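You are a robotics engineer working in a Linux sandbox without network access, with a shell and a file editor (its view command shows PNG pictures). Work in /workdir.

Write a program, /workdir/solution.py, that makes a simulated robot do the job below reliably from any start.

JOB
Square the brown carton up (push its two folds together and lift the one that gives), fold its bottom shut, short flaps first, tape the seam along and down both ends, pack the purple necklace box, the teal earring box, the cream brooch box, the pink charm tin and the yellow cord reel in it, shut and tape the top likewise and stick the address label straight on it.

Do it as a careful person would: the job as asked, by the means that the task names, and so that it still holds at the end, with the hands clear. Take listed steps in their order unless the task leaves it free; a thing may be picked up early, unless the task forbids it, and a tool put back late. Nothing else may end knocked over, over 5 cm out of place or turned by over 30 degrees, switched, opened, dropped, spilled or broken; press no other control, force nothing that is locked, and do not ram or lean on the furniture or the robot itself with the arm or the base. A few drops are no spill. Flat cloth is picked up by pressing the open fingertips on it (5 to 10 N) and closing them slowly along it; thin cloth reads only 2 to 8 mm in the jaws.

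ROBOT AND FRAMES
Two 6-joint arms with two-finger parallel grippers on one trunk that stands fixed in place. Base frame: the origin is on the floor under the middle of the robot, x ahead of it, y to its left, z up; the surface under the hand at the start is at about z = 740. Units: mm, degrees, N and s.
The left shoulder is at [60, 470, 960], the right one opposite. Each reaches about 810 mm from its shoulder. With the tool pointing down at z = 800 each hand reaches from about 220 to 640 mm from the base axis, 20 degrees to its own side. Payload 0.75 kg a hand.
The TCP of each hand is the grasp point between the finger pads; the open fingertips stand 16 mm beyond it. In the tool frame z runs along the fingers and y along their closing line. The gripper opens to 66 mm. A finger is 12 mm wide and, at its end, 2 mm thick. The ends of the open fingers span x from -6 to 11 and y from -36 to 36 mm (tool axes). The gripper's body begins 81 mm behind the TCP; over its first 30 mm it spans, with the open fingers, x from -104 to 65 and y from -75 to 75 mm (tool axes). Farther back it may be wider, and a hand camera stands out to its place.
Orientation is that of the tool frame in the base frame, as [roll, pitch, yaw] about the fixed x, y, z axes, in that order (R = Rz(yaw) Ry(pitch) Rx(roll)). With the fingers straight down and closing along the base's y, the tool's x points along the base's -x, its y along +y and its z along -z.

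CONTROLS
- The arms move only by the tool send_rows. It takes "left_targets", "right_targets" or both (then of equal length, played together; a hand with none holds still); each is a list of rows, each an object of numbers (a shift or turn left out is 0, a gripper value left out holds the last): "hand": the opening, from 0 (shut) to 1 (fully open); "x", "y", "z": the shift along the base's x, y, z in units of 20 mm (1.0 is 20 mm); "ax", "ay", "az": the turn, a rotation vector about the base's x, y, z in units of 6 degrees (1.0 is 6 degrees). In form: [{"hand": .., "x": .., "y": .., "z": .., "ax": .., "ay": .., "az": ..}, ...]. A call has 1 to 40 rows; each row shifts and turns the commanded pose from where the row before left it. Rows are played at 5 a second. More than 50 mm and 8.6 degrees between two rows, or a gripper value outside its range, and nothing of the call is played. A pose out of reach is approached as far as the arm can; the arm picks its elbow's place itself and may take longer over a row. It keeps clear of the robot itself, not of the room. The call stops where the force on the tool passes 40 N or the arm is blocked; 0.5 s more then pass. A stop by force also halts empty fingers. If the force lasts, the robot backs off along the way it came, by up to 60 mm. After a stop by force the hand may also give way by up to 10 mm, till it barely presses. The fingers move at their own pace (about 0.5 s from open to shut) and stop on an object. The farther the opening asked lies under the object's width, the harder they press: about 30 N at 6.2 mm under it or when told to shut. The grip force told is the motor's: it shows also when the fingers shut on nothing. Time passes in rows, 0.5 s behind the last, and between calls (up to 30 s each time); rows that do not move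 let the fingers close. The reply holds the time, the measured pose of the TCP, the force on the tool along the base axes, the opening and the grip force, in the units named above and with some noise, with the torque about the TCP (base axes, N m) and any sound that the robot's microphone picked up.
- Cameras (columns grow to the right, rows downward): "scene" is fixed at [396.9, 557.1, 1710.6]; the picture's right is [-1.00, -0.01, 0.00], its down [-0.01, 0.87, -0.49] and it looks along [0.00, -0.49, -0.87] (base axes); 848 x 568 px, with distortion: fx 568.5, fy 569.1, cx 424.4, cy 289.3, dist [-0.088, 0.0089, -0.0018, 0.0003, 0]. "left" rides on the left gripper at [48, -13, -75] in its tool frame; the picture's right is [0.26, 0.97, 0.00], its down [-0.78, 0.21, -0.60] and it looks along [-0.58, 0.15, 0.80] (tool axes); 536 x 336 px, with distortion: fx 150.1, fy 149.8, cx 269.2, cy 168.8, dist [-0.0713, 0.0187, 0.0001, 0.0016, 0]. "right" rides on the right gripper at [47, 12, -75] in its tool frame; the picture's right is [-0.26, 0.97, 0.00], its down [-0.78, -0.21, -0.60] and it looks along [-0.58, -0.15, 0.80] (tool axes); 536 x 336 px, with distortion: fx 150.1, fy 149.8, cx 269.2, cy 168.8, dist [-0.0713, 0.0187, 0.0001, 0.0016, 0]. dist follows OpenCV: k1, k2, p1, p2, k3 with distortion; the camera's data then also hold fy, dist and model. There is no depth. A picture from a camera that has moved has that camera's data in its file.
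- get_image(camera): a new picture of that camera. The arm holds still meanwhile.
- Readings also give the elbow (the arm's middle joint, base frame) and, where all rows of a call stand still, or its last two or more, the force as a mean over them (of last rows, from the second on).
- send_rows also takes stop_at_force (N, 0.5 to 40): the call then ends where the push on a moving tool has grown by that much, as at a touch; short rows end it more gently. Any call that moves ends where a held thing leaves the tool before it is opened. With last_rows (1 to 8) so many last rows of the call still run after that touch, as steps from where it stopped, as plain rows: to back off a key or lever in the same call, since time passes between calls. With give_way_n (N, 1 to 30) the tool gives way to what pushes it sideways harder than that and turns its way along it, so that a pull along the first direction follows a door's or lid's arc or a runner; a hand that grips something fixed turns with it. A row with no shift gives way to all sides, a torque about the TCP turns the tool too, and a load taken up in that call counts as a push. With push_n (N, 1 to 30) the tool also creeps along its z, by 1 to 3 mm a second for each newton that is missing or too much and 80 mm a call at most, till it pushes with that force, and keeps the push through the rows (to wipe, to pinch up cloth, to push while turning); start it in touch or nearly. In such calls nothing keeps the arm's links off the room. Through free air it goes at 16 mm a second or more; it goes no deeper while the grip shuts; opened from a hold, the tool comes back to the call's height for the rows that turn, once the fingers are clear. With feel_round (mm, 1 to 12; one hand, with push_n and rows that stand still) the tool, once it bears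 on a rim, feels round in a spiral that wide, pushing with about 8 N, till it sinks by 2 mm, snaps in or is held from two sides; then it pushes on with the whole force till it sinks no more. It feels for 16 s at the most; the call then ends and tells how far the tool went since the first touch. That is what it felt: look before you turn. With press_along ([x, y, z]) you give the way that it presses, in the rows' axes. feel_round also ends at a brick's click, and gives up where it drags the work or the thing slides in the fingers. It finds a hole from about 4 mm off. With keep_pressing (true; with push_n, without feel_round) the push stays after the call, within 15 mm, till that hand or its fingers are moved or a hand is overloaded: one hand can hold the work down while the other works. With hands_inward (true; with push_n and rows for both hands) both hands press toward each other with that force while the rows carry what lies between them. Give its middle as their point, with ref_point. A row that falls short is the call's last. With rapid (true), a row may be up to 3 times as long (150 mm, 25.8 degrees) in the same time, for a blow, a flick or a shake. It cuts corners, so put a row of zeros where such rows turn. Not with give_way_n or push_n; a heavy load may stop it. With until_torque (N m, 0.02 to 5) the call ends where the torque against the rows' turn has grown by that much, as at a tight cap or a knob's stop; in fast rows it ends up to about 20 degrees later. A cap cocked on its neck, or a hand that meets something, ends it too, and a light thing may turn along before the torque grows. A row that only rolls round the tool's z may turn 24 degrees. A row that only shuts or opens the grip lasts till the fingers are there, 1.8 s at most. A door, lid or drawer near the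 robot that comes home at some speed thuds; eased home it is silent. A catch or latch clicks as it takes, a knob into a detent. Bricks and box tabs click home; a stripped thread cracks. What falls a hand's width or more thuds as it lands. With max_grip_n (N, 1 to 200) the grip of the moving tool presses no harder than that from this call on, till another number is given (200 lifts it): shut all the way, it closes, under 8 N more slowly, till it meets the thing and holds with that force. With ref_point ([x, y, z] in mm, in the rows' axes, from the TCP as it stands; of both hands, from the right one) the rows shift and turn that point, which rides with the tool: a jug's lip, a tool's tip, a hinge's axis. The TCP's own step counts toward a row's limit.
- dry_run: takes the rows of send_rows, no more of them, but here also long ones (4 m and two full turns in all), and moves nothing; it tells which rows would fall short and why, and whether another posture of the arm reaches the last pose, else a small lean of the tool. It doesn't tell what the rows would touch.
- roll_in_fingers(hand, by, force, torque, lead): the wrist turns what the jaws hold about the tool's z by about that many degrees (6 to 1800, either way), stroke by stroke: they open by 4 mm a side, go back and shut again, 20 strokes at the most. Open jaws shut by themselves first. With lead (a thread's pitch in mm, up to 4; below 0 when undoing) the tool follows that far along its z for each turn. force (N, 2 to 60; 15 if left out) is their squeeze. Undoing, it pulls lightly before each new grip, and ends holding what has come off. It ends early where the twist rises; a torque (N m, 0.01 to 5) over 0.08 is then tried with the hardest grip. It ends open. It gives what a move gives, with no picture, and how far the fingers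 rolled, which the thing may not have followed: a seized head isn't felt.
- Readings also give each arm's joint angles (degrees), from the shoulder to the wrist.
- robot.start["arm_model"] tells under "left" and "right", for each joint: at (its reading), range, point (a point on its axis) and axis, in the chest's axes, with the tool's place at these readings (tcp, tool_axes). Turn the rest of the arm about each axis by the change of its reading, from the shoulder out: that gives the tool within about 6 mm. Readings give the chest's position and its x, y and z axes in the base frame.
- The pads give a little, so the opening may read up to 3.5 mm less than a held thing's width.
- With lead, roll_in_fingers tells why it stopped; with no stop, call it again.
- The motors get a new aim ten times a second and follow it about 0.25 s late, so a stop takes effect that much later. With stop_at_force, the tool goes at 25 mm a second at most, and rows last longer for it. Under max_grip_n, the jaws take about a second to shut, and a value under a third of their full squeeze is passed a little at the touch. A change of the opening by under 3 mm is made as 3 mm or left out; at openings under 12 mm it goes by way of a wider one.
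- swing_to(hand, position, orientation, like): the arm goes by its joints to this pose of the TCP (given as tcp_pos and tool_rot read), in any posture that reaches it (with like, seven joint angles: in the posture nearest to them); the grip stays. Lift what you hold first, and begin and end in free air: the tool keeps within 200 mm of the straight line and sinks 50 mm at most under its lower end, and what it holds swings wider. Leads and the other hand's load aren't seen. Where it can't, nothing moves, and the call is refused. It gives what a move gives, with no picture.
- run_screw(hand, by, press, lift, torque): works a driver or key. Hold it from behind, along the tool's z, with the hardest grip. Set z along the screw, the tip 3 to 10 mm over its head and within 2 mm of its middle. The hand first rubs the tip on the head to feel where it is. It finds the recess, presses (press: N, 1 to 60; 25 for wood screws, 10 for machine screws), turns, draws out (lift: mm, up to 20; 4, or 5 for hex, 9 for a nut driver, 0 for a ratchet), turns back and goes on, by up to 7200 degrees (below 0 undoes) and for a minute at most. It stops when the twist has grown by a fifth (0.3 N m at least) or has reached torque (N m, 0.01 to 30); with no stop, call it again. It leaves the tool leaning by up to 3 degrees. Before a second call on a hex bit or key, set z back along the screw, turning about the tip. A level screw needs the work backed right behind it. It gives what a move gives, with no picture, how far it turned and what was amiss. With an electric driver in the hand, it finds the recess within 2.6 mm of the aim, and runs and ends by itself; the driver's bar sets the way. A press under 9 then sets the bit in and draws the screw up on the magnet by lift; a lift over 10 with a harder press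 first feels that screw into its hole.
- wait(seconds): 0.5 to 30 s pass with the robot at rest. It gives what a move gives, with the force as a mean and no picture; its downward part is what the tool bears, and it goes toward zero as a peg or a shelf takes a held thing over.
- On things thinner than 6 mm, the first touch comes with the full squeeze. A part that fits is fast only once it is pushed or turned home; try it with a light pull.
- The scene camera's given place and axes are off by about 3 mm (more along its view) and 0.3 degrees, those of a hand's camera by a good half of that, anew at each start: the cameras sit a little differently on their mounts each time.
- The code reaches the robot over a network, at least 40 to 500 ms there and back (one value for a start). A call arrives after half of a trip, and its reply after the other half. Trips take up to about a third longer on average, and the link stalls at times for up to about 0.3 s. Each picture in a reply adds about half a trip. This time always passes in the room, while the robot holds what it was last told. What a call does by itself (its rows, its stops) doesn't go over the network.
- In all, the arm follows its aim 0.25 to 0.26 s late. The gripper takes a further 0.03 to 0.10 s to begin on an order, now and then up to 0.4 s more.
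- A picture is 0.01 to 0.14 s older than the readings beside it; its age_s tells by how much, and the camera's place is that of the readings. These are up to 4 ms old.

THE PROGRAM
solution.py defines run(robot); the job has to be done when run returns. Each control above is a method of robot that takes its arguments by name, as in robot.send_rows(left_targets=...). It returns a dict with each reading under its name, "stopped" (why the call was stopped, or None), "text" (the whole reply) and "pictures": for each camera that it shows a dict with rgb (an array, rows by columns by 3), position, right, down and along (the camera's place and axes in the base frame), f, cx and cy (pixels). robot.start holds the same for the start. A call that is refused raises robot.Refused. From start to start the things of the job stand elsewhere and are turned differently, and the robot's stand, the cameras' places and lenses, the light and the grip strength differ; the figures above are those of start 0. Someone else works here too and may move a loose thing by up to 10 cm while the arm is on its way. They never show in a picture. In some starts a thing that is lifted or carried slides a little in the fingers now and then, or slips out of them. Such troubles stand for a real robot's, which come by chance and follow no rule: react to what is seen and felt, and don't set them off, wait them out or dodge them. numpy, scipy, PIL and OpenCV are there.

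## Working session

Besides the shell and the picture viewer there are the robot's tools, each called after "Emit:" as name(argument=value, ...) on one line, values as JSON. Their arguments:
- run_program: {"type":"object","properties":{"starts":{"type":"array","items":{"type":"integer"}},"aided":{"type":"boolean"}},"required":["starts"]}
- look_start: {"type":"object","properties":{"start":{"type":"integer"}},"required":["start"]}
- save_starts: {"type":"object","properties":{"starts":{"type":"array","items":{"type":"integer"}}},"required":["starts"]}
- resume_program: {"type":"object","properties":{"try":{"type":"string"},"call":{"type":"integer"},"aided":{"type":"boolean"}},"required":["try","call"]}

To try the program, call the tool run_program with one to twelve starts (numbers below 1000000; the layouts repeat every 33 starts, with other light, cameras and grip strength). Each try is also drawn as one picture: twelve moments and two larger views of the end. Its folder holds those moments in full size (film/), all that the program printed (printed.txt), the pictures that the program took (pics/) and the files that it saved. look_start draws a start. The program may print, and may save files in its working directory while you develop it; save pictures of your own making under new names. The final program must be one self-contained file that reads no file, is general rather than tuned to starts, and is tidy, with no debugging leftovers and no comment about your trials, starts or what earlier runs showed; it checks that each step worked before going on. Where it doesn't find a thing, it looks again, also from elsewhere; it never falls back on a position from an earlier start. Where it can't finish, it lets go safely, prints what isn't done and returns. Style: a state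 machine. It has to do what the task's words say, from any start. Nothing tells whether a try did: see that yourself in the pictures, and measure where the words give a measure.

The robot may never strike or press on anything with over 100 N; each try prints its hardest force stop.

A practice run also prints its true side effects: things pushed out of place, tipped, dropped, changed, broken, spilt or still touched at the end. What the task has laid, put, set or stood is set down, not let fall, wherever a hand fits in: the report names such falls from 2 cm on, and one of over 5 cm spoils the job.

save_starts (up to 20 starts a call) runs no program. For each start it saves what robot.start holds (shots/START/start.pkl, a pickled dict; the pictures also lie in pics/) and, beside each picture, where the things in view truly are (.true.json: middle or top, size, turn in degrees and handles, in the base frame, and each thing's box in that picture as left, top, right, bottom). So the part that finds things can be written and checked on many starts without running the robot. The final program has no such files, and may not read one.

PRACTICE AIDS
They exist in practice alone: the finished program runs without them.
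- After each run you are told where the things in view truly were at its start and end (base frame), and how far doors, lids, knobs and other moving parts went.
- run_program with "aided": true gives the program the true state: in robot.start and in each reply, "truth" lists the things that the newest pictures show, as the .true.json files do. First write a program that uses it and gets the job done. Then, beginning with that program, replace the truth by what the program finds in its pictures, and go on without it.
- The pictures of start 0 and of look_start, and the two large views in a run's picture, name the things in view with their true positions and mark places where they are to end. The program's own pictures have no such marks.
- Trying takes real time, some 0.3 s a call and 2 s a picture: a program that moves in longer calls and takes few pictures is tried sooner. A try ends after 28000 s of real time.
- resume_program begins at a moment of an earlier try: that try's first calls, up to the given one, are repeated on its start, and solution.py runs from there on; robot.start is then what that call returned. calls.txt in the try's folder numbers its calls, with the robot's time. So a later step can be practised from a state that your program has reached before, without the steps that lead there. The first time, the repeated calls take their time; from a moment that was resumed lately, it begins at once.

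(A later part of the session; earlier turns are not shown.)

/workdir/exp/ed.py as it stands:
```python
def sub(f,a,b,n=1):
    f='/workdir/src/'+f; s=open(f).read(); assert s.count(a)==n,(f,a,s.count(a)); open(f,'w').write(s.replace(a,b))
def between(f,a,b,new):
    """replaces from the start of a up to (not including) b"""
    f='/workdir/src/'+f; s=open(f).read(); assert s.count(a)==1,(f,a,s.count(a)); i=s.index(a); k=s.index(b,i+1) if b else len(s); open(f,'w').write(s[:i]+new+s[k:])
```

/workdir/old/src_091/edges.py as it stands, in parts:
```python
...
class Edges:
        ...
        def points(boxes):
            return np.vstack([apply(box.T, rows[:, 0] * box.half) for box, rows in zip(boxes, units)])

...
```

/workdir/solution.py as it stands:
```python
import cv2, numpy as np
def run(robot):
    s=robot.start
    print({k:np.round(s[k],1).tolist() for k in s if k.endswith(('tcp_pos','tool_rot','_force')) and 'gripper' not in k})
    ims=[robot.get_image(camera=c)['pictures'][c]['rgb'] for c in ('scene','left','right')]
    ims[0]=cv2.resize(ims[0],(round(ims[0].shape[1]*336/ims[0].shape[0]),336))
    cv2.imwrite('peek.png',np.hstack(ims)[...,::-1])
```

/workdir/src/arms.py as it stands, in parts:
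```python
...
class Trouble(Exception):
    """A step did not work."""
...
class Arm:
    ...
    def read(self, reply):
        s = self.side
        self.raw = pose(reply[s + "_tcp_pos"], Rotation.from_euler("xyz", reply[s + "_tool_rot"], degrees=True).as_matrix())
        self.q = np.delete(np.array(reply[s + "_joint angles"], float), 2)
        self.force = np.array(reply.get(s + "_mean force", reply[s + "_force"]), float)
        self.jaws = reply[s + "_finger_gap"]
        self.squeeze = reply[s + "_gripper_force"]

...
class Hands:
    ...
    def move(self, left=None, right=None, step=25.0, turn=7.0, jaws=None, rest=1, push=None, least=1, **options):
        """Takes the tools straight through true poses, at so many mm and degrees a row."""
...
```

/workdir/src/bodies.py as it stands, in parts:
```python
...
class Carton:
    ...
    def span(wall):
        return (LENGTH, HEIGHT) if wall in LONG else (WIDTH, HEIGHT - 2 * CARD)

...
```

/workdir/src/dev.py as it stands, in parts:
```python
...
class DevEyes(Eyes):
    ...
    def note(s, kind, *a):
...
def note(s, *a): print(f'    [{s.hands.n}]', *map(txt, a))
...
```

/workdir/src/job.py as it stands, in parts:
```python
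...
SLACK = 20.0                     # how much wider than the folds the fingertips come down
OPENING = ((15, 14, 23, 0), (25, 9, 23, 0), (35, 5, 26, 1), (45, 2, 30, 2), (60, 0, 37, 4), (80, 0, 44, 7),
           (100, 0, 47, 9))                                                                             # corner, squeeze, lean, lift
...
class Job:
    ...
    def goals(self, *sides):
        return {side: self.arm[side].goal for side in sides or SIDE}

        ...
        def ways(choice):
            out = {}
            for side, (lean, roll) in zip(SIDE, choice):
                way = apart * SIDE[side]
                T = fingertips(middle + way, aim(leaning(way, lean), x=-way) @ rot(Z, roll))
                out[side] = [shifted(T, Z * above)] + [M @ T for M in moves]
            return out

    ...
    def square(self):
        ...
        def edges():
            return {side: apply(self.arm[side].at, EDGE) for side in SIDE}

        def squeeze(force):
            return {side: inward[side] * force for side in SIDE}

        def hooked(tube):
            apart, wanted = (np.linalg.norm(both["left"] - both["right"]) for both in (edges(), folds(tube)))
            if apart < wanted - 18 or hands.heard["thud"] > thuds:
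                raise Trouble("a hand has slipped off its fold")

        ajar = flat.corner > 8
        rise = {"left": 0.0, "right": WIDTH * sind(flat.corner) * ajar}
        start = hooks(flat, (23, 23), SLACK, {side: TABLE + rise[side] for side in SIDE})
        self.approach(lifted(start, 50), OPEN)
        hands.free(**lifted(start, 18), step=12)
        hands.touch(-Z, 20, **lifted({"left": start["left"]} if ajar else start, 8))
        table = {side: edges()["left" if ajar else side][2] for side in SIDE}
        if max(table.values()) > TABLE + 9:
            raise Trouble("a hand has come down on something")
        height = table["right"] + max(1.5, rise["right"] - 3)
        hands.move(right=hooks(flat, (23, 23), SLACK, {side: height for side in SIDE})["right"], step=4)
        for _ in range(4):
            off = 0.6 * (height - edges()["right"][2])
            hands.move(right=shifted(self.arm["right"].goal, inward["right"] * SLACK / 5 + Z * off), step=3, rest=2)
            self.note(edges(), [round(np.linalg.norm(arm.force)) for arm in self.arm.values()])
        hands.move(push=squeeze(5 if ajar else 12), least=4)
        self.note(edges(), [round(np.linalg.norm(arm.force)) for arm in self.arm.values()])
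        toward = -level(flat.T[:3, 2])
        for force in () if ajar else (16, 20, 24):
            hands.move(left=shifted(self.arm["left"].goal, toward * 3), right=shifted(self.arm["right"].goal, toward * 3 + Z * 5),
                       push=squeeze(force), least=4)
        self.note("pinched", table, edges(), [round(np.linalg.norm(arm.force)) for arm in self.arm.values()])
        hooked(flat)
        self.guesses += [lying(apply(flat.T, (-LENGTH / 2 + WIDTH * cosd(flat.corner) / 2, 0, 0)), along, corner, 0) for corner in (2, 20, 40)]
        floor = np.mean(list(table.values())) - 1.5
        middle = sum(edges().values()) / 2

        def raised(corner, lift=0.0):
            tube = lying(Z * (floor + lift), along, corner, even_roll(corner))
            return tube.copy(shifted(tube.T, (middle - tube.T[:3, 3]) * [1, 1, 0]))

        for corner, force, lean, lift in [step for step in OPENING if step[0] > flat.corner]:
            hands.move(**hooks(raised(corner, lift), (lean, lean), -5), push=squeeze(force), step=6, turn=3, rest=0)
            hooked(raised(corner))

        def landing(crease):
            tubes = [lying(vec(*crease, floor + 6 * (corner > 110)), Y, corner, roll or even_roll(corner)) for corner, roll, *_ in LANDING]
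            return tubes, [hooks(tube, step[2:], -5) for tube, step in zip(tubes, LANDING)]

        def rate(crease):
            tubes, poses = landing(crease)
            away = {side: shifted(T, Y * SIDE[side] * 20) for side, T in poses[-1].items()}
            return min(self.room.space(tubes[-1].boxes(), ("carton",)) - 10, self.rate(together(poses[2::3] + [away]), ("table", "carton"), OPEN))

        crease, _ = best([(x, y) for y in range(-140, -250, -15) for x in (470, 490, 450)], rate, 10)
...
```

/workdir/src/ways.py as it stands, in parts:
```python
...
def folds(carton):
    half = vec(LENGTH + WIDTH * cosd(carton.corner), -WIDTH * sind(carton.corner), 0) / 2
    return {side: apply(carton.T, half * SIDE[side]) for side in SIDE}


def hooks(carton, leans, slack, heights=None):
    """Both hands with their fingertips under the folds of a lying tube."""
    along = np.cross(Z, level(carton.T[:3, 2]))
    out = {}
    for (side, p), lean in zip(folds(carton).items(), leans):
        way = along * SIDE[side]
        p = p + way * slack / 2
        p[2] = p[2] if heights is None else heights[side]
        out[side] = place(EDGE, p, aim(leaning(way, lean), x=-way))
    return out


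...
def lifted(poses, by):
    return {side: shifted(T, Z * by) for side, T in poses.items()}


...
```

```bash
cd /workdir; sed -n '/    def carton(/,/    def read_flaps/p' src/eyes.py | head -75; sed -n '/    def coloured(/,/^$/p' src/eyes.py
```

```text
    def carton(self, views, guesses, folded=None):
        """The carton as some pictures show it, None if they don't; told which flaps have been folded, it measures the upper ones."""
        others, top, found = self.others("carton"), 0.12, None
        for reach in (0, 120):
            carton, spread = self.nearest(views, guesses, reach), (5, 5, 2, 10)
            if folded is not None and carton.stands():
                carton, spread = read_flaps(views, carton, others, folded), spread + (6, 6, 6, 6)
            seen = fit(views, lambda x: stance(carton, x).boxes(), spread, others, 12, 0 if carton.stands() else 1)
            if seen.share > top * (1.15 if found else 1):
                top, found = seen.share, stance(carton, seen.x)
            if top > (0.22 if carton.stands() else 0.19) and gap(found.T, guesses[0].T)[0] < 14:
                break
        self.note("carton", found, top, reach)
        return found

    def held(self, side):
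        """Measures how a thing sits in a hand, where it may swing or slide. Tells whether it is seen there."""
        arm = self.arm[side]
        views, name, was = self.look("scene", side), arm.load.name, arm.at @ arm.hold
        others = self.others(name) + arm.load.boxes(was)[len(OUTLINES[name]):]
        pivot = pose(arm.at[:3, 3], was[:3, :3])
        if name == "gun":
            starts = [(0, 1), (0, 2)]
        else:
            starts = [(along, 1) for along in (0, 20, -20, 40, -40, 60, -60) if abs(along) < SHAPES[name][0].half[0]]
        top, found = 0.17 if name == "gun" else 0.08, None
        for along, wide in starts:
            def placed(x):
                return pivot @ nudge(x) @ inv(pivot) @ shifted(was, level(arm.at[:3, 0]) * along)

            seen = fit(views, lambda x: outline(name, placed(x)), wide * vec(8, 4, 5, 6, 8, 12), others, 6, 6)
            score = seen.share if name == "gun" else (seen.share + 0.1) * self.coloured(views, name, placed(seen.x)) * (1.2 if along == 0 else 1)
            if score > top:
                top, found = score, placed(seen.x)
            if name == "gun" and top > 0.2:
                break
        self.note("held", name, found, top)
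        if found is not None:
            arm.hold = inv(arm.at) @ found
        return found is not None

    def hanging(self, views, T, droop):
        """The pose of the label's pinched end, which may have turned and slid from this one; None if no label is seen there."""
        top, found = 0.05, None
        for turn in (0, 20, -20, 40, -40):
            def placed(x, bent=True):
                return T @ pose(PINCH + (x[0], x[1], 0), rot(Z, turn + x[2]) @ rot(Y, (droop + x[3]) * bent)) @ pose(-PINCH)

            seen = fit(views, lambda x: outline("label", placed(x)), (16, 24, 12, 8), (), 8, 5)
            score = (seen.share + 0.1) * self.coloured(views, "label", placed(seen.x))
            if score > top:
                top, found = score, placed(seen.x, False)
        self.note("hanging", found is not None and np.r_[apply(inv(T) @ found, PINCH)[:2] - PINCH[:2], heading((inv(T) @ found)[:3, 0])], top)
        return found

    def coloured(self, views, name, T):
        """How much of the top of a thing at a pose has its colour, as far as the pictures show it."""
        box, tint = MARKS[name][0]
        steps = np.linspace(-0.7, 0.7, 9)
        P = apply(T @ box.T, np.array([(x, y, 1) for x in steps for y in steps]) * box.half)
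        like, weights = likeness(views, P + Z, tint, self.others(name))
        return like @ weights / weights.sum()

    def label_on(self, views, T):
        """The pose of the label if it lies flat near a pose, else None."""
        seen = fit(views, lambda x: outline("label", slid(T, x)), (30, 25, 15), (), 10, 4)
        self.note("label", slid(T, seen.x), seen.share)
        return slid(T, seen.x) if seen.share > 0.15 and self.coloured(views, "label", slid(T, seen.x)) > 0.25 else None

    def tape_on(self, views, carton):
        """Whether a strip of another colour than the card runs without a gap along the carton's seam and down both its ends."""
        seam, wall = seam_frame(carton), LENGTH / 2 + CARD
        spots = [(X * along, Z) for along in np.linspace(-98, 98, 11)] + [(way * wall - Z * down, way) for way in (X, -X) for down in (14, 32, 50)]
        middles, outward = np.array(spots).transpose(1, 0, 2)
        P, outward = apply(seam, middles + np.outer((-45, -10, 10, 45), Y)[:, None]), outward @ seam[:3, :3].T
    def coloured(self, views, name, T):
        """How much of the top of a thing at a pose has its colour, as far as the pictures show it."""
        box, tint = MARKS[name][0]
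        steps = np.linspace(-0.7, 0.7, 9)
        P = apply(T @ box.T, np.array([(x, y, 1) for x in steps for y in steps]) * box.half)
        like, weights = likeness(views, P + Z, tint, self.others(name))
        return like @ weights / weights.sum()
```

```bash
cd /workdir/exp; python3 - <<'E'
from ed import *
f='job'
import inspect; print(inspect.signature(sub))
s=open('../src/job.py').read()
a='''        def hooked(tube):
            apart, wanted = (np.linalg.norm(both["left"] - both["right"]) for both in (edges(), folds(tube)))
            if apart < wanted - 18 or hands.heard["thud"] > thuds:
                raise Trouble("a hand has slipped off its fold")
'''
b='''        def hooked(tube):
            if span(edges()) < span(folds(tube)) - 18 or hands.heard["thud"] > thuds:
                raise Trouble("a hand has slipped off its fold")

        def give(tube, shut):
            """Squeezes harder till the folds give. Higher above the table, they would do so with a jerk and jump out of the hands."""
            for force in HARDER:
                self.note("give", force, shut - span(edges()), [round(np.linalg.norm(arm.force)) for arm in self.arm.values()])
                if span(edges()) < shut - 4 or max(np.linalg.norm(arm.force) for arm in self.arm.values()) > 33:
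                    break
                hands.move(push=squeeze(force), least=3, rest=2)
            hooked(tube)
            if span(edges()) > shut - 4:
                hands.move(**lifted(self.goals(), table["left"] + 5 - edges()["left"][2]), push=squeeze(5), step=5)
                raise Trouble("the folds do not give")
'''
assert a in s; s=s.replace(a,b)
a='''max(1.5, rise["right"] - 3)'''
b='''max(TIP_TRIES[(self.tries[self.stage] - 1) % len(TIP_TRIES)], rise["right"] - 3)'''
assert a in s; s=s.replace(a,b)
a='''        middle = sum(edges().values()) / 2
'''
b='''        middle, shut = sum(edges().values()) / 2, span(edges())
'''
assert a in s; s=s.replace(a,b)
a='''            hooked(raised(corner))
'''
b='''            hooked(raised(corner))
            if corner == GIVEN and not ajar:
                give(raised(corner + 10), shut)
'''
assert a in s; s=s.replace(a,b)
a='''OPENING = ((15,'''
b='''TIP_TRIES = 2.0, 1.0, 3.0        # how far above the table the right fingertips meet their fold
GIVEN, HARDER = 25, (20, 26, 32, 38, 44)         # the corner by which the folds must have given, and the squeezes that make them
OPENING = ((15,'''
assert a in s; s=s.replace(a,b)
open('../src/job.py','w').write(s)
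s=open('../src/ways.py').read()
a='''def hooks(carton,'''
b='''def span(points):
    return np.linalg.norm(points["left"] - points["right"])


def hooks(carton,'''
assert a in s; s=s.replace(a,b); open('../src/ways.py','w').write(s)
E
cd ..; grep -n "\bspan\b" src/{geom,bodies,arms,room,sight,edges,eyes}.py | head -5; cat src/stub.txt; sed 's/drive(\([a-z()]*\))/drive(\1, ("stand_up", "give_up"))/' src/stub.txt > solution.py; tail -4 solution.py
```

```text
(f, a, b, n=1)
src/bodies.py:136:    def span(wall):
src/bodies.py:153:        return self.wall(wall) @ pose(end * Z * self.span(wall)[1] / 2, aim(end * Z, y=Y) @ rot(X, angle))
src/bodies.py:156:        out = [Box(self.wall(w), (self.span(w)[0], CARD, self.span(w)[1]), f"carton {w} wall") for w in WALLS]
src/bodies.py:157:        return out + [Box(self.flap(e, w) @ pose(Z * FLAP / 2), (self.span(w)[0] - 2 * CARD, CARD, FLAP),
import sys; sys.path[:0]=['/workdir/src','/workdir/exp']
from dev import *
def run(robot):
    out=sys.stdout; sys.stdout=open('log.txt','w',buffering=1)
    j=begin(robot); drive(j)
    sys.stdout=out; print(j.state, j.taped, len(j.packed), j.labelled)
def run(robot):
    out=sys.stdout; sys.stdout=open('log.txt','w',buffering=1)
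    j=begin(robot); drive(j, ("stand_up", "give_up"))
    sys.stdout=out; print(j.state, j.taped, len(j.packed), j.labelled)
```

Emit:
run_program(starts=[144,145,122,139,141,128], aided=true)

```text
start 144: the program ran to its end; ended at 228 s after 124 calls; force stops 0; side effects: none; picture: runs/151_start144/film.png
truly, at the start (base frame, mm): brown carton middle [436.0, 58.0, 742.0], turned -71.0 degrees; purple necklace box middle [556.0, 484.0, 765.0], turned -21.0 degrees; brown carton inside top [394.0, 43.0, 818.0], turned -71.0 degrees; teal earring box middle [479.0, 404.0, 767.0], turned -22.0 degrees; cream brooch box middle [568.0, 374.0, 766.0], turned -21.0 degrees; pink charm tin middle [447.0, 310.0, 768.0], turned -19.0 degrees; yellow cord reel middle [536.0, 280.0, 769.0], turned -19.0 degrees; address label middle [379.0, -427.0, 815.0], turned -111.0 degrees; brown carton back bottom flap middle [401.0, -113.0, 751.0], turned to 0.0 degrees (shut 90.0, open 0.0); brown carton front bottom flap middle [352.0, 28.0, 742.0], turned to 0.0 degrees (shut 90.0, open 0.0); brown carton left bottom flap middle [344.0, 63.0, 748.0], turned to 0.0 degrees (shut 90.0, open 0.0); brown carton back wall middle [485.0, -84.0, 751.0], turned to 178.0 degrees (shut 90.0, open 0.0); brown carton left wall middle [424.0, 91.0, 748.0], turned to 2.0 degrees (shut 90.0, open 0.0); grey project board middle [523.0, 384.0, 745.0], turned -19.0 degrees; brown carton back top flap middle [569.0, -55.0, 751.0], turned to 0.0 degrees (shut 90.0, open 0.0); brown carton front top flap middle [520.0, 87.0, 742.0], turned to 0.0 degrees (shut 90.0, open 0.0)
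truly, at the end (base frame, mm): purple necklace box middle [556.0, 484.0, 765.0], turned -21.0 degrees; teal earring box middle [479.0, 404.0, 767.0], turned -22.0 degrees; cream brooch box middle [568.0, 374.0, 766.0], turned -21.0 degrees; pink charm tin middle [447.0, 310.0, 768.0], turned -19.0 degrees; yellow cord reel middle [536.0, 280.0, 769.0], turned -19.0 degrees; address label middle [379.0, -427.0, 815.0], turned -111.0 degrees; brown carton back bottom flap middle [384.0, -55.0, 895.0], turned to 0.0 degrees (shut 90.0, open 0.0); brown carton right bottom flap middle [389.0, -164.0, 818.0], turned to 0.3 degrees (shut 90.0, open 0.0); brown carton back wall middle [473.0, -55.0, 895.0], turned to 91.8 degrees (shut 90.0, open 0.0); brown carton left bottom flap middle [388.0, 59.0, 819.0], turned to 0.0 degrees (shut 90.0, open 0.0); brown carton right wall middle [474.0, -164.0, 819.0], turned to 88.2 degrees (shut 90.0, open 0.0); brown carton left wall middle [473.0, 60.0, 819.0], turned to 88.2 degrees (shut 90.0, open 0.0); brown carton back top flap middle [562.0, -54.0, 895.0], turned to 0.0 degrees (shut 90.0, open 0.0); brown carton left top flap middle [558.0, 60.0, 819.0], turned to 0.0 degrees (shut 90.0, open 0.0); brown carton right top flap middle [559.0, -163.0, 818.0], turned to 0.6 degrees (shut 90.0, open 0.0); red tape gun middle [486.0, -255.0, 769.0], turned -9.0 degrees
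truly, parts that move: brown carton back bottom flap turns from 90 (shut) to 0 (open) degrees: 0 at the start, 0 to 0 on the way, 0 at the end; brown carton front bottom flap turns from 90 (shut) to 0 (open) degrees: 0 at the start, 0 to 0 on the way, 0 at the end; brown carton left bottom flap turns from 90 (shut) to 0 (open) degrees: 0 at the start, 0 to 0 on the way, 0 at the end; brown carton back wall turns from 90 (shut) to 0 (open) degrees: 178 at the start, 45 to 178 on the way, 91.8 at the end; brown carton left wall turns from 90 (shut) to 0 (open) degrees: 2 at the start, 2 to 135 on the way, 88.2 at the end; brown carton back top flap turns from 90 (shut) to 0 (open) degrees: 0 at the start, 0 to 0 on the way, 0 at the end; brown carton front top flap turns from 90 (shut) to 0 (open) degrees: 0 at the start, 0 to 0.8 on the way, 0.8 at the end; brown carton left top flap turns from 90 (shut) to 0 (open) degrees: 0 at the start, 0 to 0 on the way, 0 at the end
stand_up [] 0 False

start 145: the program ran to its end; ended at 217 s after 105 calls; force stops 0; side effects: none; picture: runs/151_start145/film.png
truly, at the start (base frame, mm): brown carton middle [424.0, 11.0, 742.0], turned -93.0 degrees; purple necklace box middle [709.0, 307.0, 765.0], turned -75.0 degrees; brown carton inside top [380.0, 13.0, 818.0], turned -93.0 degrees; teal earring box middle [599.0, 322.0, 767.0], turned -75.0 degrees; cream brooch box middle [628.0, 233.0, 766.0], turned -75.0 degrees; pink charm tin middle [504.0, 292.0, 768.0], turned -72.0 degrees; yellow cord reel middle [533.0, 202.0, 769.0], turned -72.0 degrees; address label middle [393.0, -562.0, 815.0], turned -56.0 degrees; brown carton back bottom flap middle [328.0, -135.0, 751.0], turned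 to 0.0 degrees (shut 90.0, open 0.0); brown carton back wall middle [417.0, -139.0, 751.0], turned to 178.0 degrees (shut 90.0, open 0.0); brown carton front bottom flap middle [336.0, 15.0, 742.0], turned to 0.0 degrees (shut 90.0, open 0.0); brown carton back top flap middle [505.0, -144.0, 751.0], turned to 0.0 degrees (shut 90.0, open 0.0); brown carton left bottom flap middle [341.0, 50.0, 748.0], turned to 0.0 degrees (shut 90.0, open 0.0); brown carton left wall middle [426.0, 46.0, 748.0], turned to 2.0 degrees (shut 90.0, open 0.0); red tape gun middle [431.0, -346.0, 769.0], turned 8.0 degrees; brown carton front top flap middle [513.0, 6.0, 742.0], turned to 0.0 degrees (shut 90.0, open 0.0)
truly, at the end (base frame, mm): brown carton middle [469.0, -46.0, 742.0], turned -89.0 degrees; purple necklace box middle [709.0, 307.0, 765.0], turned -75.0 degrees; teal earring box middle [599.0, 322.0, 767.0], turned -75.0 degrees; cream brooch box middle [628.0, 233.0, 766.0], turned -75.0 degrees; pink charm tin middle [504.0, 292.0, 768.0], turned -72.0 degrees; yellow cord reel middle [533.0, 202.0, 769.0], turned -72.0 degrees; address label middle [393.0, -562.0, 815.0], turned -56.0 degrees; brown carton back bottom flap middle [380.0, -52.0, 895.0], turned to 0.0 degrees (shut 90.0, open 0.0); brown carton back wall middle [469.0, -51.0, 895.0], turned to 91.8 degrees (shut 90.0, open 0.0); brown carton left bottom flap middle [382.0, 62.0, 819.0], turned to 0.0 degrees (shut 90.0, open 0.0); brown carton right bottom flap middle [386.0, -161.0, 818.0], turned to 0.3 degrees (shut 90.0, open 0.0); brown carton right wall middle [470.0, -160.0, 819.0], turned to 88.2 degrees (shut 90.0, open 0.0); brown carton left wall middle [467.0, 63.0, 819.0], turned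 to 88.2 degrees (shut 90.0, open 0.0); brown carton back top flap middle [558.0, -49.0, 895.0], turned to 0.0 degrees (shut 90.0, open 0.0); brown carton right top flap middle [555.0, -159.0, 818.0], turned to 0.5 degrees (shut 90.0, open 0.0); brown carton left top flap middle [552.0, 65.0, 819.0], turned to 0.0 degrees (shut 90.0, open 0.0)
truly, parts that move: brown carton back bottom flap turns from 90 (shut) to 0 (open) degrees: 0 at the start, 0 to 0 on the way, 0 at the end; brown carton back wall turns from 90 (shut) to 0 (open) degrees: 178 at the start, 45 to 178 on the way, 91.8 at the end; brown carton front bottom flap turns from 90 (shut) to 0 (open) degrees: 0 at the start, 0 to 0.6 on the way, 0.6 at the end; brown carton back top flap turns from 90 (shut) to 0 (open) degrees: 0 at the start, 0 to 0 on the way, 0 at the end; brown carton left bottom flap turns from 90 (shut) to 0 (open) degrees: 0 at the start, 0 to 0 on the way, 0 at the end; brown carton left wall turns from 90 (shut) to 0 (open) degrees: 2 at the start, 2 to 135 on the way, 88.2 at the end; brown carton front top flap turns from 90 (shut) to 0 (open) degrees: 0 at the start, 0 to 0.8 on the way, 0.7 at the end; brown carton left top flap turns from 90 (shut) to 0 (open) degrees: 0 at the start, 0 to 0 on the way, 0 at the end
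stand_up [] 0 False

start 122: the program ran to its end; ended at 210 s after 106 calls; force stops 0; side effects: none; picture: runs/151_start122/film.png
truly, at the start (base frame, mm): brown carton middle [430.0, 40.0, 742.0], turned -90.0 degrees; purple necklace box middle [641.0, 285.0, 765.0], turned -105.0 degrees; brown carton inside top [385.0, 40.0, 818.0], turned -90.0 degrees; teal earring box middle [553.0, 352.0, 767.0], turned -105.0 degrees; cream brooch box middle [534.0, 260.0, 766.0], turned -104.0 degrees; pink charm tin middle [455.0, 372.0, 768.0], turned -102.0 degrees; yellow cord reel middle [436.0, 280.0, 769.0], turned -102.0 degrees; address label middle [354.0, -460.0, 815.0], turned -90.0 degrees; grey project board middle [538.0, 306.0, 745.0], turned -102.0 degrees; brown carton back bottom flap middle [341.0, -110.0, 751.0], turned to 0.0 degrees (shut 90.0, open 0.0); brown carton front bottom flap middle [341.0, 40.0, 742.0], turned to 0.0 degrees (shut 90.0, open 0.0); brown carton left bottom flap middle [345.0, 75.0, 748.0], turned to 0.0 degrees (shut 90.0, open 0.0); brown carton back wall middle [430.0, -110.0, 751.0], turned to 178.0 degrees (shut 90.0, open 0.0); brown carton left wall middle [430.0, 75.0, 748.0], turned to 2.0 degrees (shut 90.0, open 0.0); brown carton left top flap middle [515.0, 75.0, 748.0], turned to 0.0 degrees (shut 90.0, open 0.0); brown carton back top flap middle [519.0, -110.0, 751.0], turned to 0.0 degrees (shut 90.0, open 0.0)
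truly, at the end (base frame, mm): brown carton middle [471.0, -59.0, 742.0], turned -90.0 degrees; purple necklace box middle [641.0, 285.0, 765.0], turned -105.0 degrees; teal earring box middle [553.0, 352.0, 767.0], turned -105.0 degrees; cream brooch box middle [534.0, 260.0, 766.0], turned -104.0 degrees; pink charm tin middle [455.0, 372.0, 768.0], turned -102.0 degrees; yellow cord reel middle [436.0, 280.0, 769.0], turned -102.0 degrees; address label middle [354.0, -460.0, 815.0], turned -90.0 degrees; brown carton back bottom flap middle [382.0, -67.0, 895.0], turned to 0.0 degrees (shut 90.0, open 0.0); brown carton left bottom flap middle [387.0, 49.0, 819.0], turned to 0.0 degrees (shut 90.0, open 0.0); brown carton back wall middle [471.0, -67.0, 895.0], turned to 93.1 degrees (shut 90.0, open 0.0); brown carton right bottom flap middle [386.0, -175.0, 818.0], turned to -0.0 degrees (shut 90.0, open 0.0); brown carton right wall middle [471.0, -175.0, 819.0], turned to 86.9 degrees (shut 90.0, open 0.0); brown carton left wall middle [472.0, 49.0, 819.0], turned to 86.9 degrees (shut 90.0, open 0.0); brown carton back top flap middle [560.0, -68.0, 895.0], turned to 0.0 degrees (shut 90.0, open 0.0); brown carton right top flap middle [556.0, -175.0, 818.0], turned to 0.1 degrees (shut 90.0, open 0.0); brown carton left top flap middle [557.0, 48.0, 819.0], turned to 0.0 degrees (shut 90.0, open 0.0)
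truly, parts that move: brown carton back bottom flap turns from 90 (shut) to 0 (open) degrees: 0 at the start, 0 to 0 on the way, 0 at the end; brown carton front bottom flap turns from 90 (shut) to 0 (open) degrees: 0 at the start, 0 to 0 on the way, 0 at the end; brown carton left bottom flap turns from 90 (shut) to 0 (open) degrees: 0 at the start, 0 to 0 on the way, 0 at the end; brown carton back wall turns from 90 (shut) to 0 (open) degrees: 178 at the start, 45 to 178 on the way, 93.1 at the end; brown carton left wall turns from 90 (shut) to 0 (open) degrees: 2 at the start, 2 to 135 on the way, 86.9 at the end; brown carton left top flap turns from 90 (shut) to 0 (open) degrees: 0 at the start, 0 to 0 on the way, 0 at the end; brown carton back top flap turns from 90 (shut) to 0 (open) degrees: 0 at the start, 0 to 0 on the way, 0 at the end; brown carton front top flap turns from 90 (shut) to 0 (open) degrees: 0 at the start, 0 to 0 on the way, 0 at the end
stand_up [] 0 False

start 139: the program ran to its end; ended at 229 s after 105 calls; force stops 0; side effects: none; picture: runs/151_start139/film.png
truly, at the start (base frame, mm): brown carton middle [456.0, 14.0, 742.0], turned -82.0 degrees; purple necklace box middle [607.0, 268.0, 765.0], turned -132.0 degrees; brown carton inside top [412.0, 8.0, 818.0], turned -82.0 degrees; teal earring box middle [559.0, 368.0, 767.0], turned -132.0 degrees; cream brooch box middle [500.0, 295.0, 766.0], turned -132.0 degrees; pink charm tin middle [481.0, 431.0, 768.0], turned -129.0 degrees; yellow cord reel middle [422.0, 358.0, 769.0], turned -129.0 degrees; address label middle [376.0, -467.0, 815.0], turned -104.0 degrees; grey project board middle [525.0, 334.0, 745.0], turned -129.0 degrees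; brown carton front bottom flap middle [368.0, 2.0, 742.0], turned to 0.0 degrees (shut 90.0, open 0.0); brown carton left bottom flap middle [368.0, 38.0, 748.0], turned to 0.0 degrees (shut 90.0, open 0.0); brown carton back bottom flap middle [389.0, -146.0, 751.0], turned to 0.0 degrees (shut 90.0, open 0.0); brown carton left wall middle [452.0, 49.0, 748.0], turned to 2.0 degrees (shut 90.0, open 0.0); brown carton right bottom flap middle [397.0, -180.0, 744.0], turned to -0.0 degrees (shut 90.0, open 0.0); brown carton back wall middle [477.0, -134.0, 751.0], turned to 178.0 degrees (shut 90.0, open 0.0); brown carton left top flap middle [536.0, 61.0, 748.0], turned to 0.0 degrees (shut 90.0, open 0.0)
truly, at the end (base frame, mm): brown carton middle [495.0, -48.0, 742.0], turned -90.0 degrees; purple necklace box middle [607.0, 268.0, 765.0], turned -132.0 degrees; brown carton inside top [451.0, -48.0, 818.0], turned -90.0 degrees; teal earring box middle [559.0, 368.0, 767.0], turned -132.0 degrees; cream brooch box middle [500.0, 295.0, 766.0], turned -132.0 degrees; pink charm tin middle [481.0, 431.0, 768.0], turned -129.0 degrees; yellow cord reel middle [422.0, 358.0, 769.0], turned -129.0 degrees; address label middle [376.0, -467.0, 815.0], turned -104.0 degrees; brown carton left bottom flap middle [410.0, 62.0, 819.0], turned to 0.0 degrees (shut 90.0, open 0.0); brown carton left wall middle [495.0, 62.0, 819.0], turned to 88.2 degrees (shut 90.0, open 0.0); brown carton back bottom flap middle [407.0, -53.0, 895.0], turned to 0.0 degrees (shut 90.0, open 0.0); brown carton back wall middle [495.0, -52.0, 895.0], turned to 91.8 degrees (shut 90.0, open 0.0); brown carton right bottom flap middle [411.0, -162.0, 818.0], turned to 0.3 degrees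 (shut 90.0, open 0.0); brown carton right wall middle [496.0, -162.0, 819.0], turned to 88.2 degrees (shut 90.0, open 0.0); brown carton left top flap middle [580.0, 62.0, 819.0], turned to 0.0 degrees (shut 90.0, open 0.0); brown carton back top flap middle [584.0, -52.0, 895.0], turned to 0.0 degrees (shut 90.0, open 0.0)
truly, parts that move: brown carton front bottom flap turns from 90 (shut) to 0 (open) degrees: 0 at the start, 0 to 0 on the way, 0 at the end; brown carton left bottom flap turns from 90 (shut) to 0 (open) degrees: 0 at the start, 0 to 0 on the way, 0 at the end; brown carton back bottom flap turns from 90 (shut) to 0 (open) degrees: 0 at the start, 0 to 0 on the way, 0 at the end; brown carton left wall turns from 90 (shut) to 0 (open) degrees: 2 at the start, 2 to 135 on the way, 88.2 at the end; brown carton right bottom flap turns from 90 (shut) to 0 (open) degrees: -0 at the start, -0 to 0.3 on the way, 0.3 at the end; brown carton back wall turns from 90 (shut) to 0 (open) degrees: 178 at the start, 45 to 178 on the way, 91.8 at the end; brown carton left top flap turns from 90 (shut) to 0 (open) degrees: 0 at the start, 0 to 0 on the way, 0 at the end; brown carton back top flap turns from 90 (shut) to 0 (open) degrees: 0 at the start, 0 to 0 on the way, 0 at the end
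stand_up [] 0 False

start 141: the program ran to its end; ended at 248 s after 106 calls; force stops 0; side effects: none; picture: runs/151_start141/film.png
truly, at the start (base frame, mm): brown carton middle [417.0, 32.0, 742.0], turned -69.0 degrees; purple necklace box middle [665.0, 303.0, 765.0], turned -122.0 degrees; brown carton inside top [375.0, 17.0, 818.0], turned -69.0 degrees; teal earring box middle [600.0, 393.0, 767.0], turned -122.0 degrees; cream brooch box middle [555.0, 311.0, 766.0], turned -122.0 degrees; pink charm tin middle [512.0, 441.0, 768.0], turned -119.0 degrees; yellow cord reel middle [467.0, 359.0, 769.0], turned -119.0 degrees; address label middle [427.0, -488.0, 815.0], turned -55.0 degrees; brown carton back bottom flap middle [387.0, -139.0, 751.0], turned to 0.0 degrees (shut 90.0, open 0.0); brown carton front bottom flap middle [334.0, 1.0, 742.0], turned to 0.0 degrees (shut 90.0, open 0.0); brown carton back wall middle [470.0, -108.0, 751.0], turned to 178.0 degrees (shut 90.0, open 0.0); brown carton left bottom flap middle [325.0, 35.0, 748.0], turned to 0.0 degrees (shut 90.0, open 0.0); brown carton left wall middle [405.0, 65.0, 748.0], turned to 2.0 degrees (shut 90.0, open 0.0); brown carton back top flap middle [553.0, -77.0, 751.0], turned to 0.0 degrees (shut 90.0, open 0.0); brown carton front top flap middle [500.0, 64.0, 742.0], turned to 0.0 degrees (shut 90.0, open 0.0); brown carton left top flap middle [484.0, 95.0, 748.0], turned to 0.0 degrees (shut 90.0, open 0.0)
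truly, at the end (base frame, mm): brown carton middle [471.0, -30.0, 742.0], turned -90.0 degrees; purple necklace box middle [665.0, 303.0, 765.0], turned -122.0 degrees; teal earring box middle [600.0, 393.0, 767.0], turned -122.0 degrees; cream brooch box middle [555.0, 311.0, 766.0], turned -122.0 degrees; pink charm tin middle [512.0, 441.0, 768.0], turned -119.0 degrees; yellow cord reel middle [467.0, 359.0, 769.0], turned -119.0 degrees; address label middle [427.0, -488.0, 815.0], turned -55.0 degrees; brown carton left bottom flap middle [386.0, 80.0, 819.0], turned to 0.0 degrees (shut 90.0, open 0.0); brown carton left wall middle [471.0, 80.0, 819.0], turned to 88.2 degrees (shut 90.0, open 0.0); brown carton back bottom flap middle [382.0, -34.0, 895.0], turned to 0.0 degrees (shut 90.0, open 0.0); brown carton back wall middle [471.0, -34.0, 895.0], turned to 91.8 degrees (shut 90.0, open 0.0); brown carton right bottom flap middle [385.0, -144.0, 818.0], turned to 0.3 degrees (shut 90.0, open 0.0); brown carton right wall middle [470.0, -144.0, 819.0], turned to 88.2 degrees (shut 90.0, open 0.0); brown carton left top flap middle [556.0, 80.0, 819.0], turned to 0.0 degrees (shut 90.0, open 0.0); brown carton back top flap middle [559.0, -35.0, 895.0], turned to 0.0 degrees (shut 90.0, open 0.0); brown carton right top flap middle [555.0, -144.0, 818.0], turned to 0.3 degrees (shut 90.0, open 0.0)
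truly, parts that move: brown carton back bottom flap turns from 90 (shut) to 0 (open) degrees: 0 at the start, 0 to 0 on the way, 0 at the end; brown carton front bottom flap turns from 90 (shut) to 0 (open) degrees: 0 at the start, 0 to 0 on the way, 0 at the end; brown carton back wall turns from 90 (shut) to 0 (open) degrees: 178 at the start, 45 to 178 on the way, 91.8 at the end; brown carton left bottom flap turns from 90 (shut) to 0 (open) degrees: 0 at the start, 0 to 0 on the way, 0 at the end; brown carton left wall turns from 90 (shut) to 0 (open) degrees: 2 at the start, 2 to 135 on the way, 88.2 at the end; brown carton back top flap turns from 90 (shut) to 0 (open) degrees: 0 at the start, 0 to 0 on the way, 0 at the end; brown carton front top flap turns from 90 (shut) to 0 (open) degrees: 0 at the start, 0 to 0 on the way, 0 at the end; brown carton left top flap turns from 90 (shut) to 0 (open) degrees: 0 at the start, 0 to 0 on the way, 0 at the end
stand_up [] 0 False

start 128: the program ran to its end; ended at 289 s after 140 calls; force stops 0; side effects: none; picture: runs/151_start128/film.png
truly, at the start (base frame, mm): brown carton middle [430.0, 40.0, 742.0], turned -90.0 degrees; purple necklace box middle [437.0, 268.0, 765.0], turned 133.0 degrees; brown carton inside top [385.0, 40.0, 818.0], turned -90.0 degrees; teal earring box middle [541.0, 307.0, 767.0], turned 133.0 degrees; cream brooch box middle [473.0, 372.0, 766.0], turned 133.0 degrees; pink charm tin middle [611.0, 378.0, 768.0], turned 136.0 degrees; yellow cord reel middle [543.0, 444.0, 769.0], turned 136.0 degrees; address label middle [414.0, -463.0, 815.0], turned -105.0 degrees; brown carton back bottom flap middle [341.0, -110.0, 751.0], turned to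 0.0 degrees (shut 90.0, open 0.0); brown carton back wall middle [430.0, -110.0, 751.0], turned to 178.0 degrees (shut 90.0, open 0.0); grey project board middle [510.0, 344.0, 745.0], turned 136.0 degrees; brown carton front bottom flap middle [341.0, 40.0, 742.0], turned to 0.0 degrees (shut 90.0, open 0.0); brown carton left bottom flap middle [345.0, 75.0, 748.0], turned to 0.0 degrees (shut 90.0, open 0.0); brown carton left wall middle [430.0, 75.0, 748.0], turned to 2.0 degrees (shut 90.0, open 0.0); brown carton back top flap middle [519.0, -110.0, 751.0], turned to 0.0 degrees (shut 90.0, open 0.0); brown carton front top flap middle [519.0, 40.0, 742.0], turned to 0.0 degrees (shut 90.0, open 0.0)
truly, at the end (base frame, mm): brown carton middle [499.0, -84.0, 742.0], turned -91.0 degrees; purple necklace box middle [436.0, 269.0, 765.0], turned 133.0 degrees; teal earring box middle [540.0, 307.0, 767.0], turned 133.0 degrees; cream brooch box middle [473.0, 373.0, 766.0], turned 133.0 degrees; pink charm tin middle [610.0, 378.0, 768.0], turned 136.0 degrees; yellow cord reel middle [543.0, 444.0, 769.0], turned 136.0 degrees; address label middle [414.0, -463.0, 815.0], turned -105.0 degrees; brown carton back bottom flap middle [410.0, -95.0, 895.0], turned to 0.4 degrees (shut 90.0, open 0.0); brown carton left bottom flap middle [415.0, 23.0, 819.0], turned to 0.0 degrees (shut 90.0, open 0.0); brown carton back wall middle [499.0, -96.0, 895.0], turned to 94.8 degrees (shut 90.0, open 0.0); brown carton left wall middle [500.0, 22.0, 819.0], turned to 85.2 degrees (shut 90.0, open 0.0); brown carton right bottom flap middle [413.0, -201.0, 818.0], turned to 0.1 degrees (shut 90.0, open 0.0); brown carton right wall middle [498.0, -202.0, 818.0],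 turned to 85.2 degrees (shut 90.0, open 0.0); brown carton back top flap middle [588.0, -97.0, 895.0], turned to 0.0 degrees (shut 90.0, open 0.0); brown carton left top flap middle [585.0, 21.0, 819.0], turned to 0.0 degrees (shut 90.0, open 0.0); brown carton right top flap middle [583.0, -202.0, 818.0], turned to 0.4 degrees (shut 90.0, open 0.0)
truly, parts that move: brown carton back bottom flap turns from 90 (shut) to 0 (open) degrees: 0 at the start, 0 to 0.5 on the way, 0.4 at the end; brown carton back wall turns from 90 (shut) to 0 (open) degrees: 178 at the start, 45 to 178 on the way, 94.8 at the end; brown carton front bottom flap turns from 90 (shut) to 0 (open) degrees: 0 at the start, 0 to 0 on the way, 0 at the end; brown carton left bottom flap turns from 90 (shut) to 0 (open) degrees: 0 at the start, 0 to 0 on the way, 0 at the end; brown carton left wall turns from 90 (shut) to 0 (open) degrees: 2 at the start, 2 to 135 on the way, 85.2 at the end; brown carton back top flap turns from 90 (shut) to 0 (open) degrees: 0 at the start, 0 to 0 on the way, 0 at the end; brown carton front top flap turns from 90 (shut) to 0 (open) degrees: 0 at the start, 0 to 0.6 on the way, 0.6 at the end; brown carton left top flap turns from 90 (shut) to 0 (open) degrees: 0 at the start, 0 to 0 on the way, 0 at the end
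stand_up [] 0 False
```

```bash
cd /workdir; for d in runs/151_*; do echo $d; awk '/ square$/{f=1} f{print}' $d/log.txt | grep -B1 -A30 pinched | grep -vE "^--" | cut -c1-130 | head -16; done
```

```text
runs/151_start122
    [85] {l:456.3,160.7,745.4 r:388.5,-203.1,748.8} [26, 14]
    [88] pinched {l:744.6 r:746.1} {l:445.7,160.1,745.0 r:379.9,-203.2,761.2} [23, 19]
    [90] give 20 6.6 [15, 14]
    [105] c=474,-64,818 yaw=90 th=87 fl=0,0,0,0 off=5/0 0.23 
[106] t=210 stand_up
runs/151_start128
    [119] {l:431.6,163.8,745.2 r:370.0,-200.3,746.6} [24, 17]
    [122] pinched {l:744.9 r:743.6} {l:425.6,161.7,746.0 r:361.9,-200.2,759.5} [25, 18]
    [124] give 20 5.6 [15, 16]
    [139] c=493,-84,818 yaw=90 th=85 fl=0,0,0,0 off=4/0 0.22 
[140] t=289 stand_up
runs/151_start139
    [84] {l:378.8,187.7,744.9 r:432.9,-178.0,746.5} [22, 16]
    [87] pinched {l:744.6 r:744.8} {l:374.5,186.9,745.5 r:421.4,-178.2,760.8} [20, 23]
    [89] give 20 5.4 [17, 13]
    [104] c=486,-49,818 yaw=90 th=88 fl=0,0,0,0 off=4/0 0.22 
[105] t=228 stand_up
runs/151_start141
    [85] {l:376.5,215.0,745.0 r:508.9,-129.0,744.9} [25, 21]
    [88] pinched {l:745.2 r:744.0} {l:373.9,212.4,746.0 r:499.9,-132.4,762.2} [19, 30]
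    [90] give 20 7.5 [15, 13]
    [105] c=469,-32,818 yaw=90 th=88 fl=0,0,0,0 off=4/0 0.26 
[106] t=247 stand_up
runs/151_start144
    [103] {l:353.1,217.4,743.5 r:407.6,-148.1,744.6} [29, 22]
    [106] pinched {l:743.3 r:743.3} {l:350.3,216.7,743.7 r:399.9,-148.3,760.9} [22, 24]
    [108] give 20 6.5 [18, 16]
    [123] c=476,-54,818 yaw=90 th=88 fl=0,0,0,0 off=6/0 0.21 
[124] t=228 stand_up
runs/151_start145
    [84] {l:413.8,122.1,746.4 r:353.2,-242.3,744.9} [19, 16]
    [87] pinched {l:746.1 r:742.9} {l:409.6,122.8,746.9 r:346.2,-239.9,760.4} [24, 20]
    [89] give 20 6.8 [16, 15]
    [104] c=468,-52,818 yaw=90 th=88 fl=0,0,0,0 off=2/0 0.23 
[105] t=217 stand_up
```

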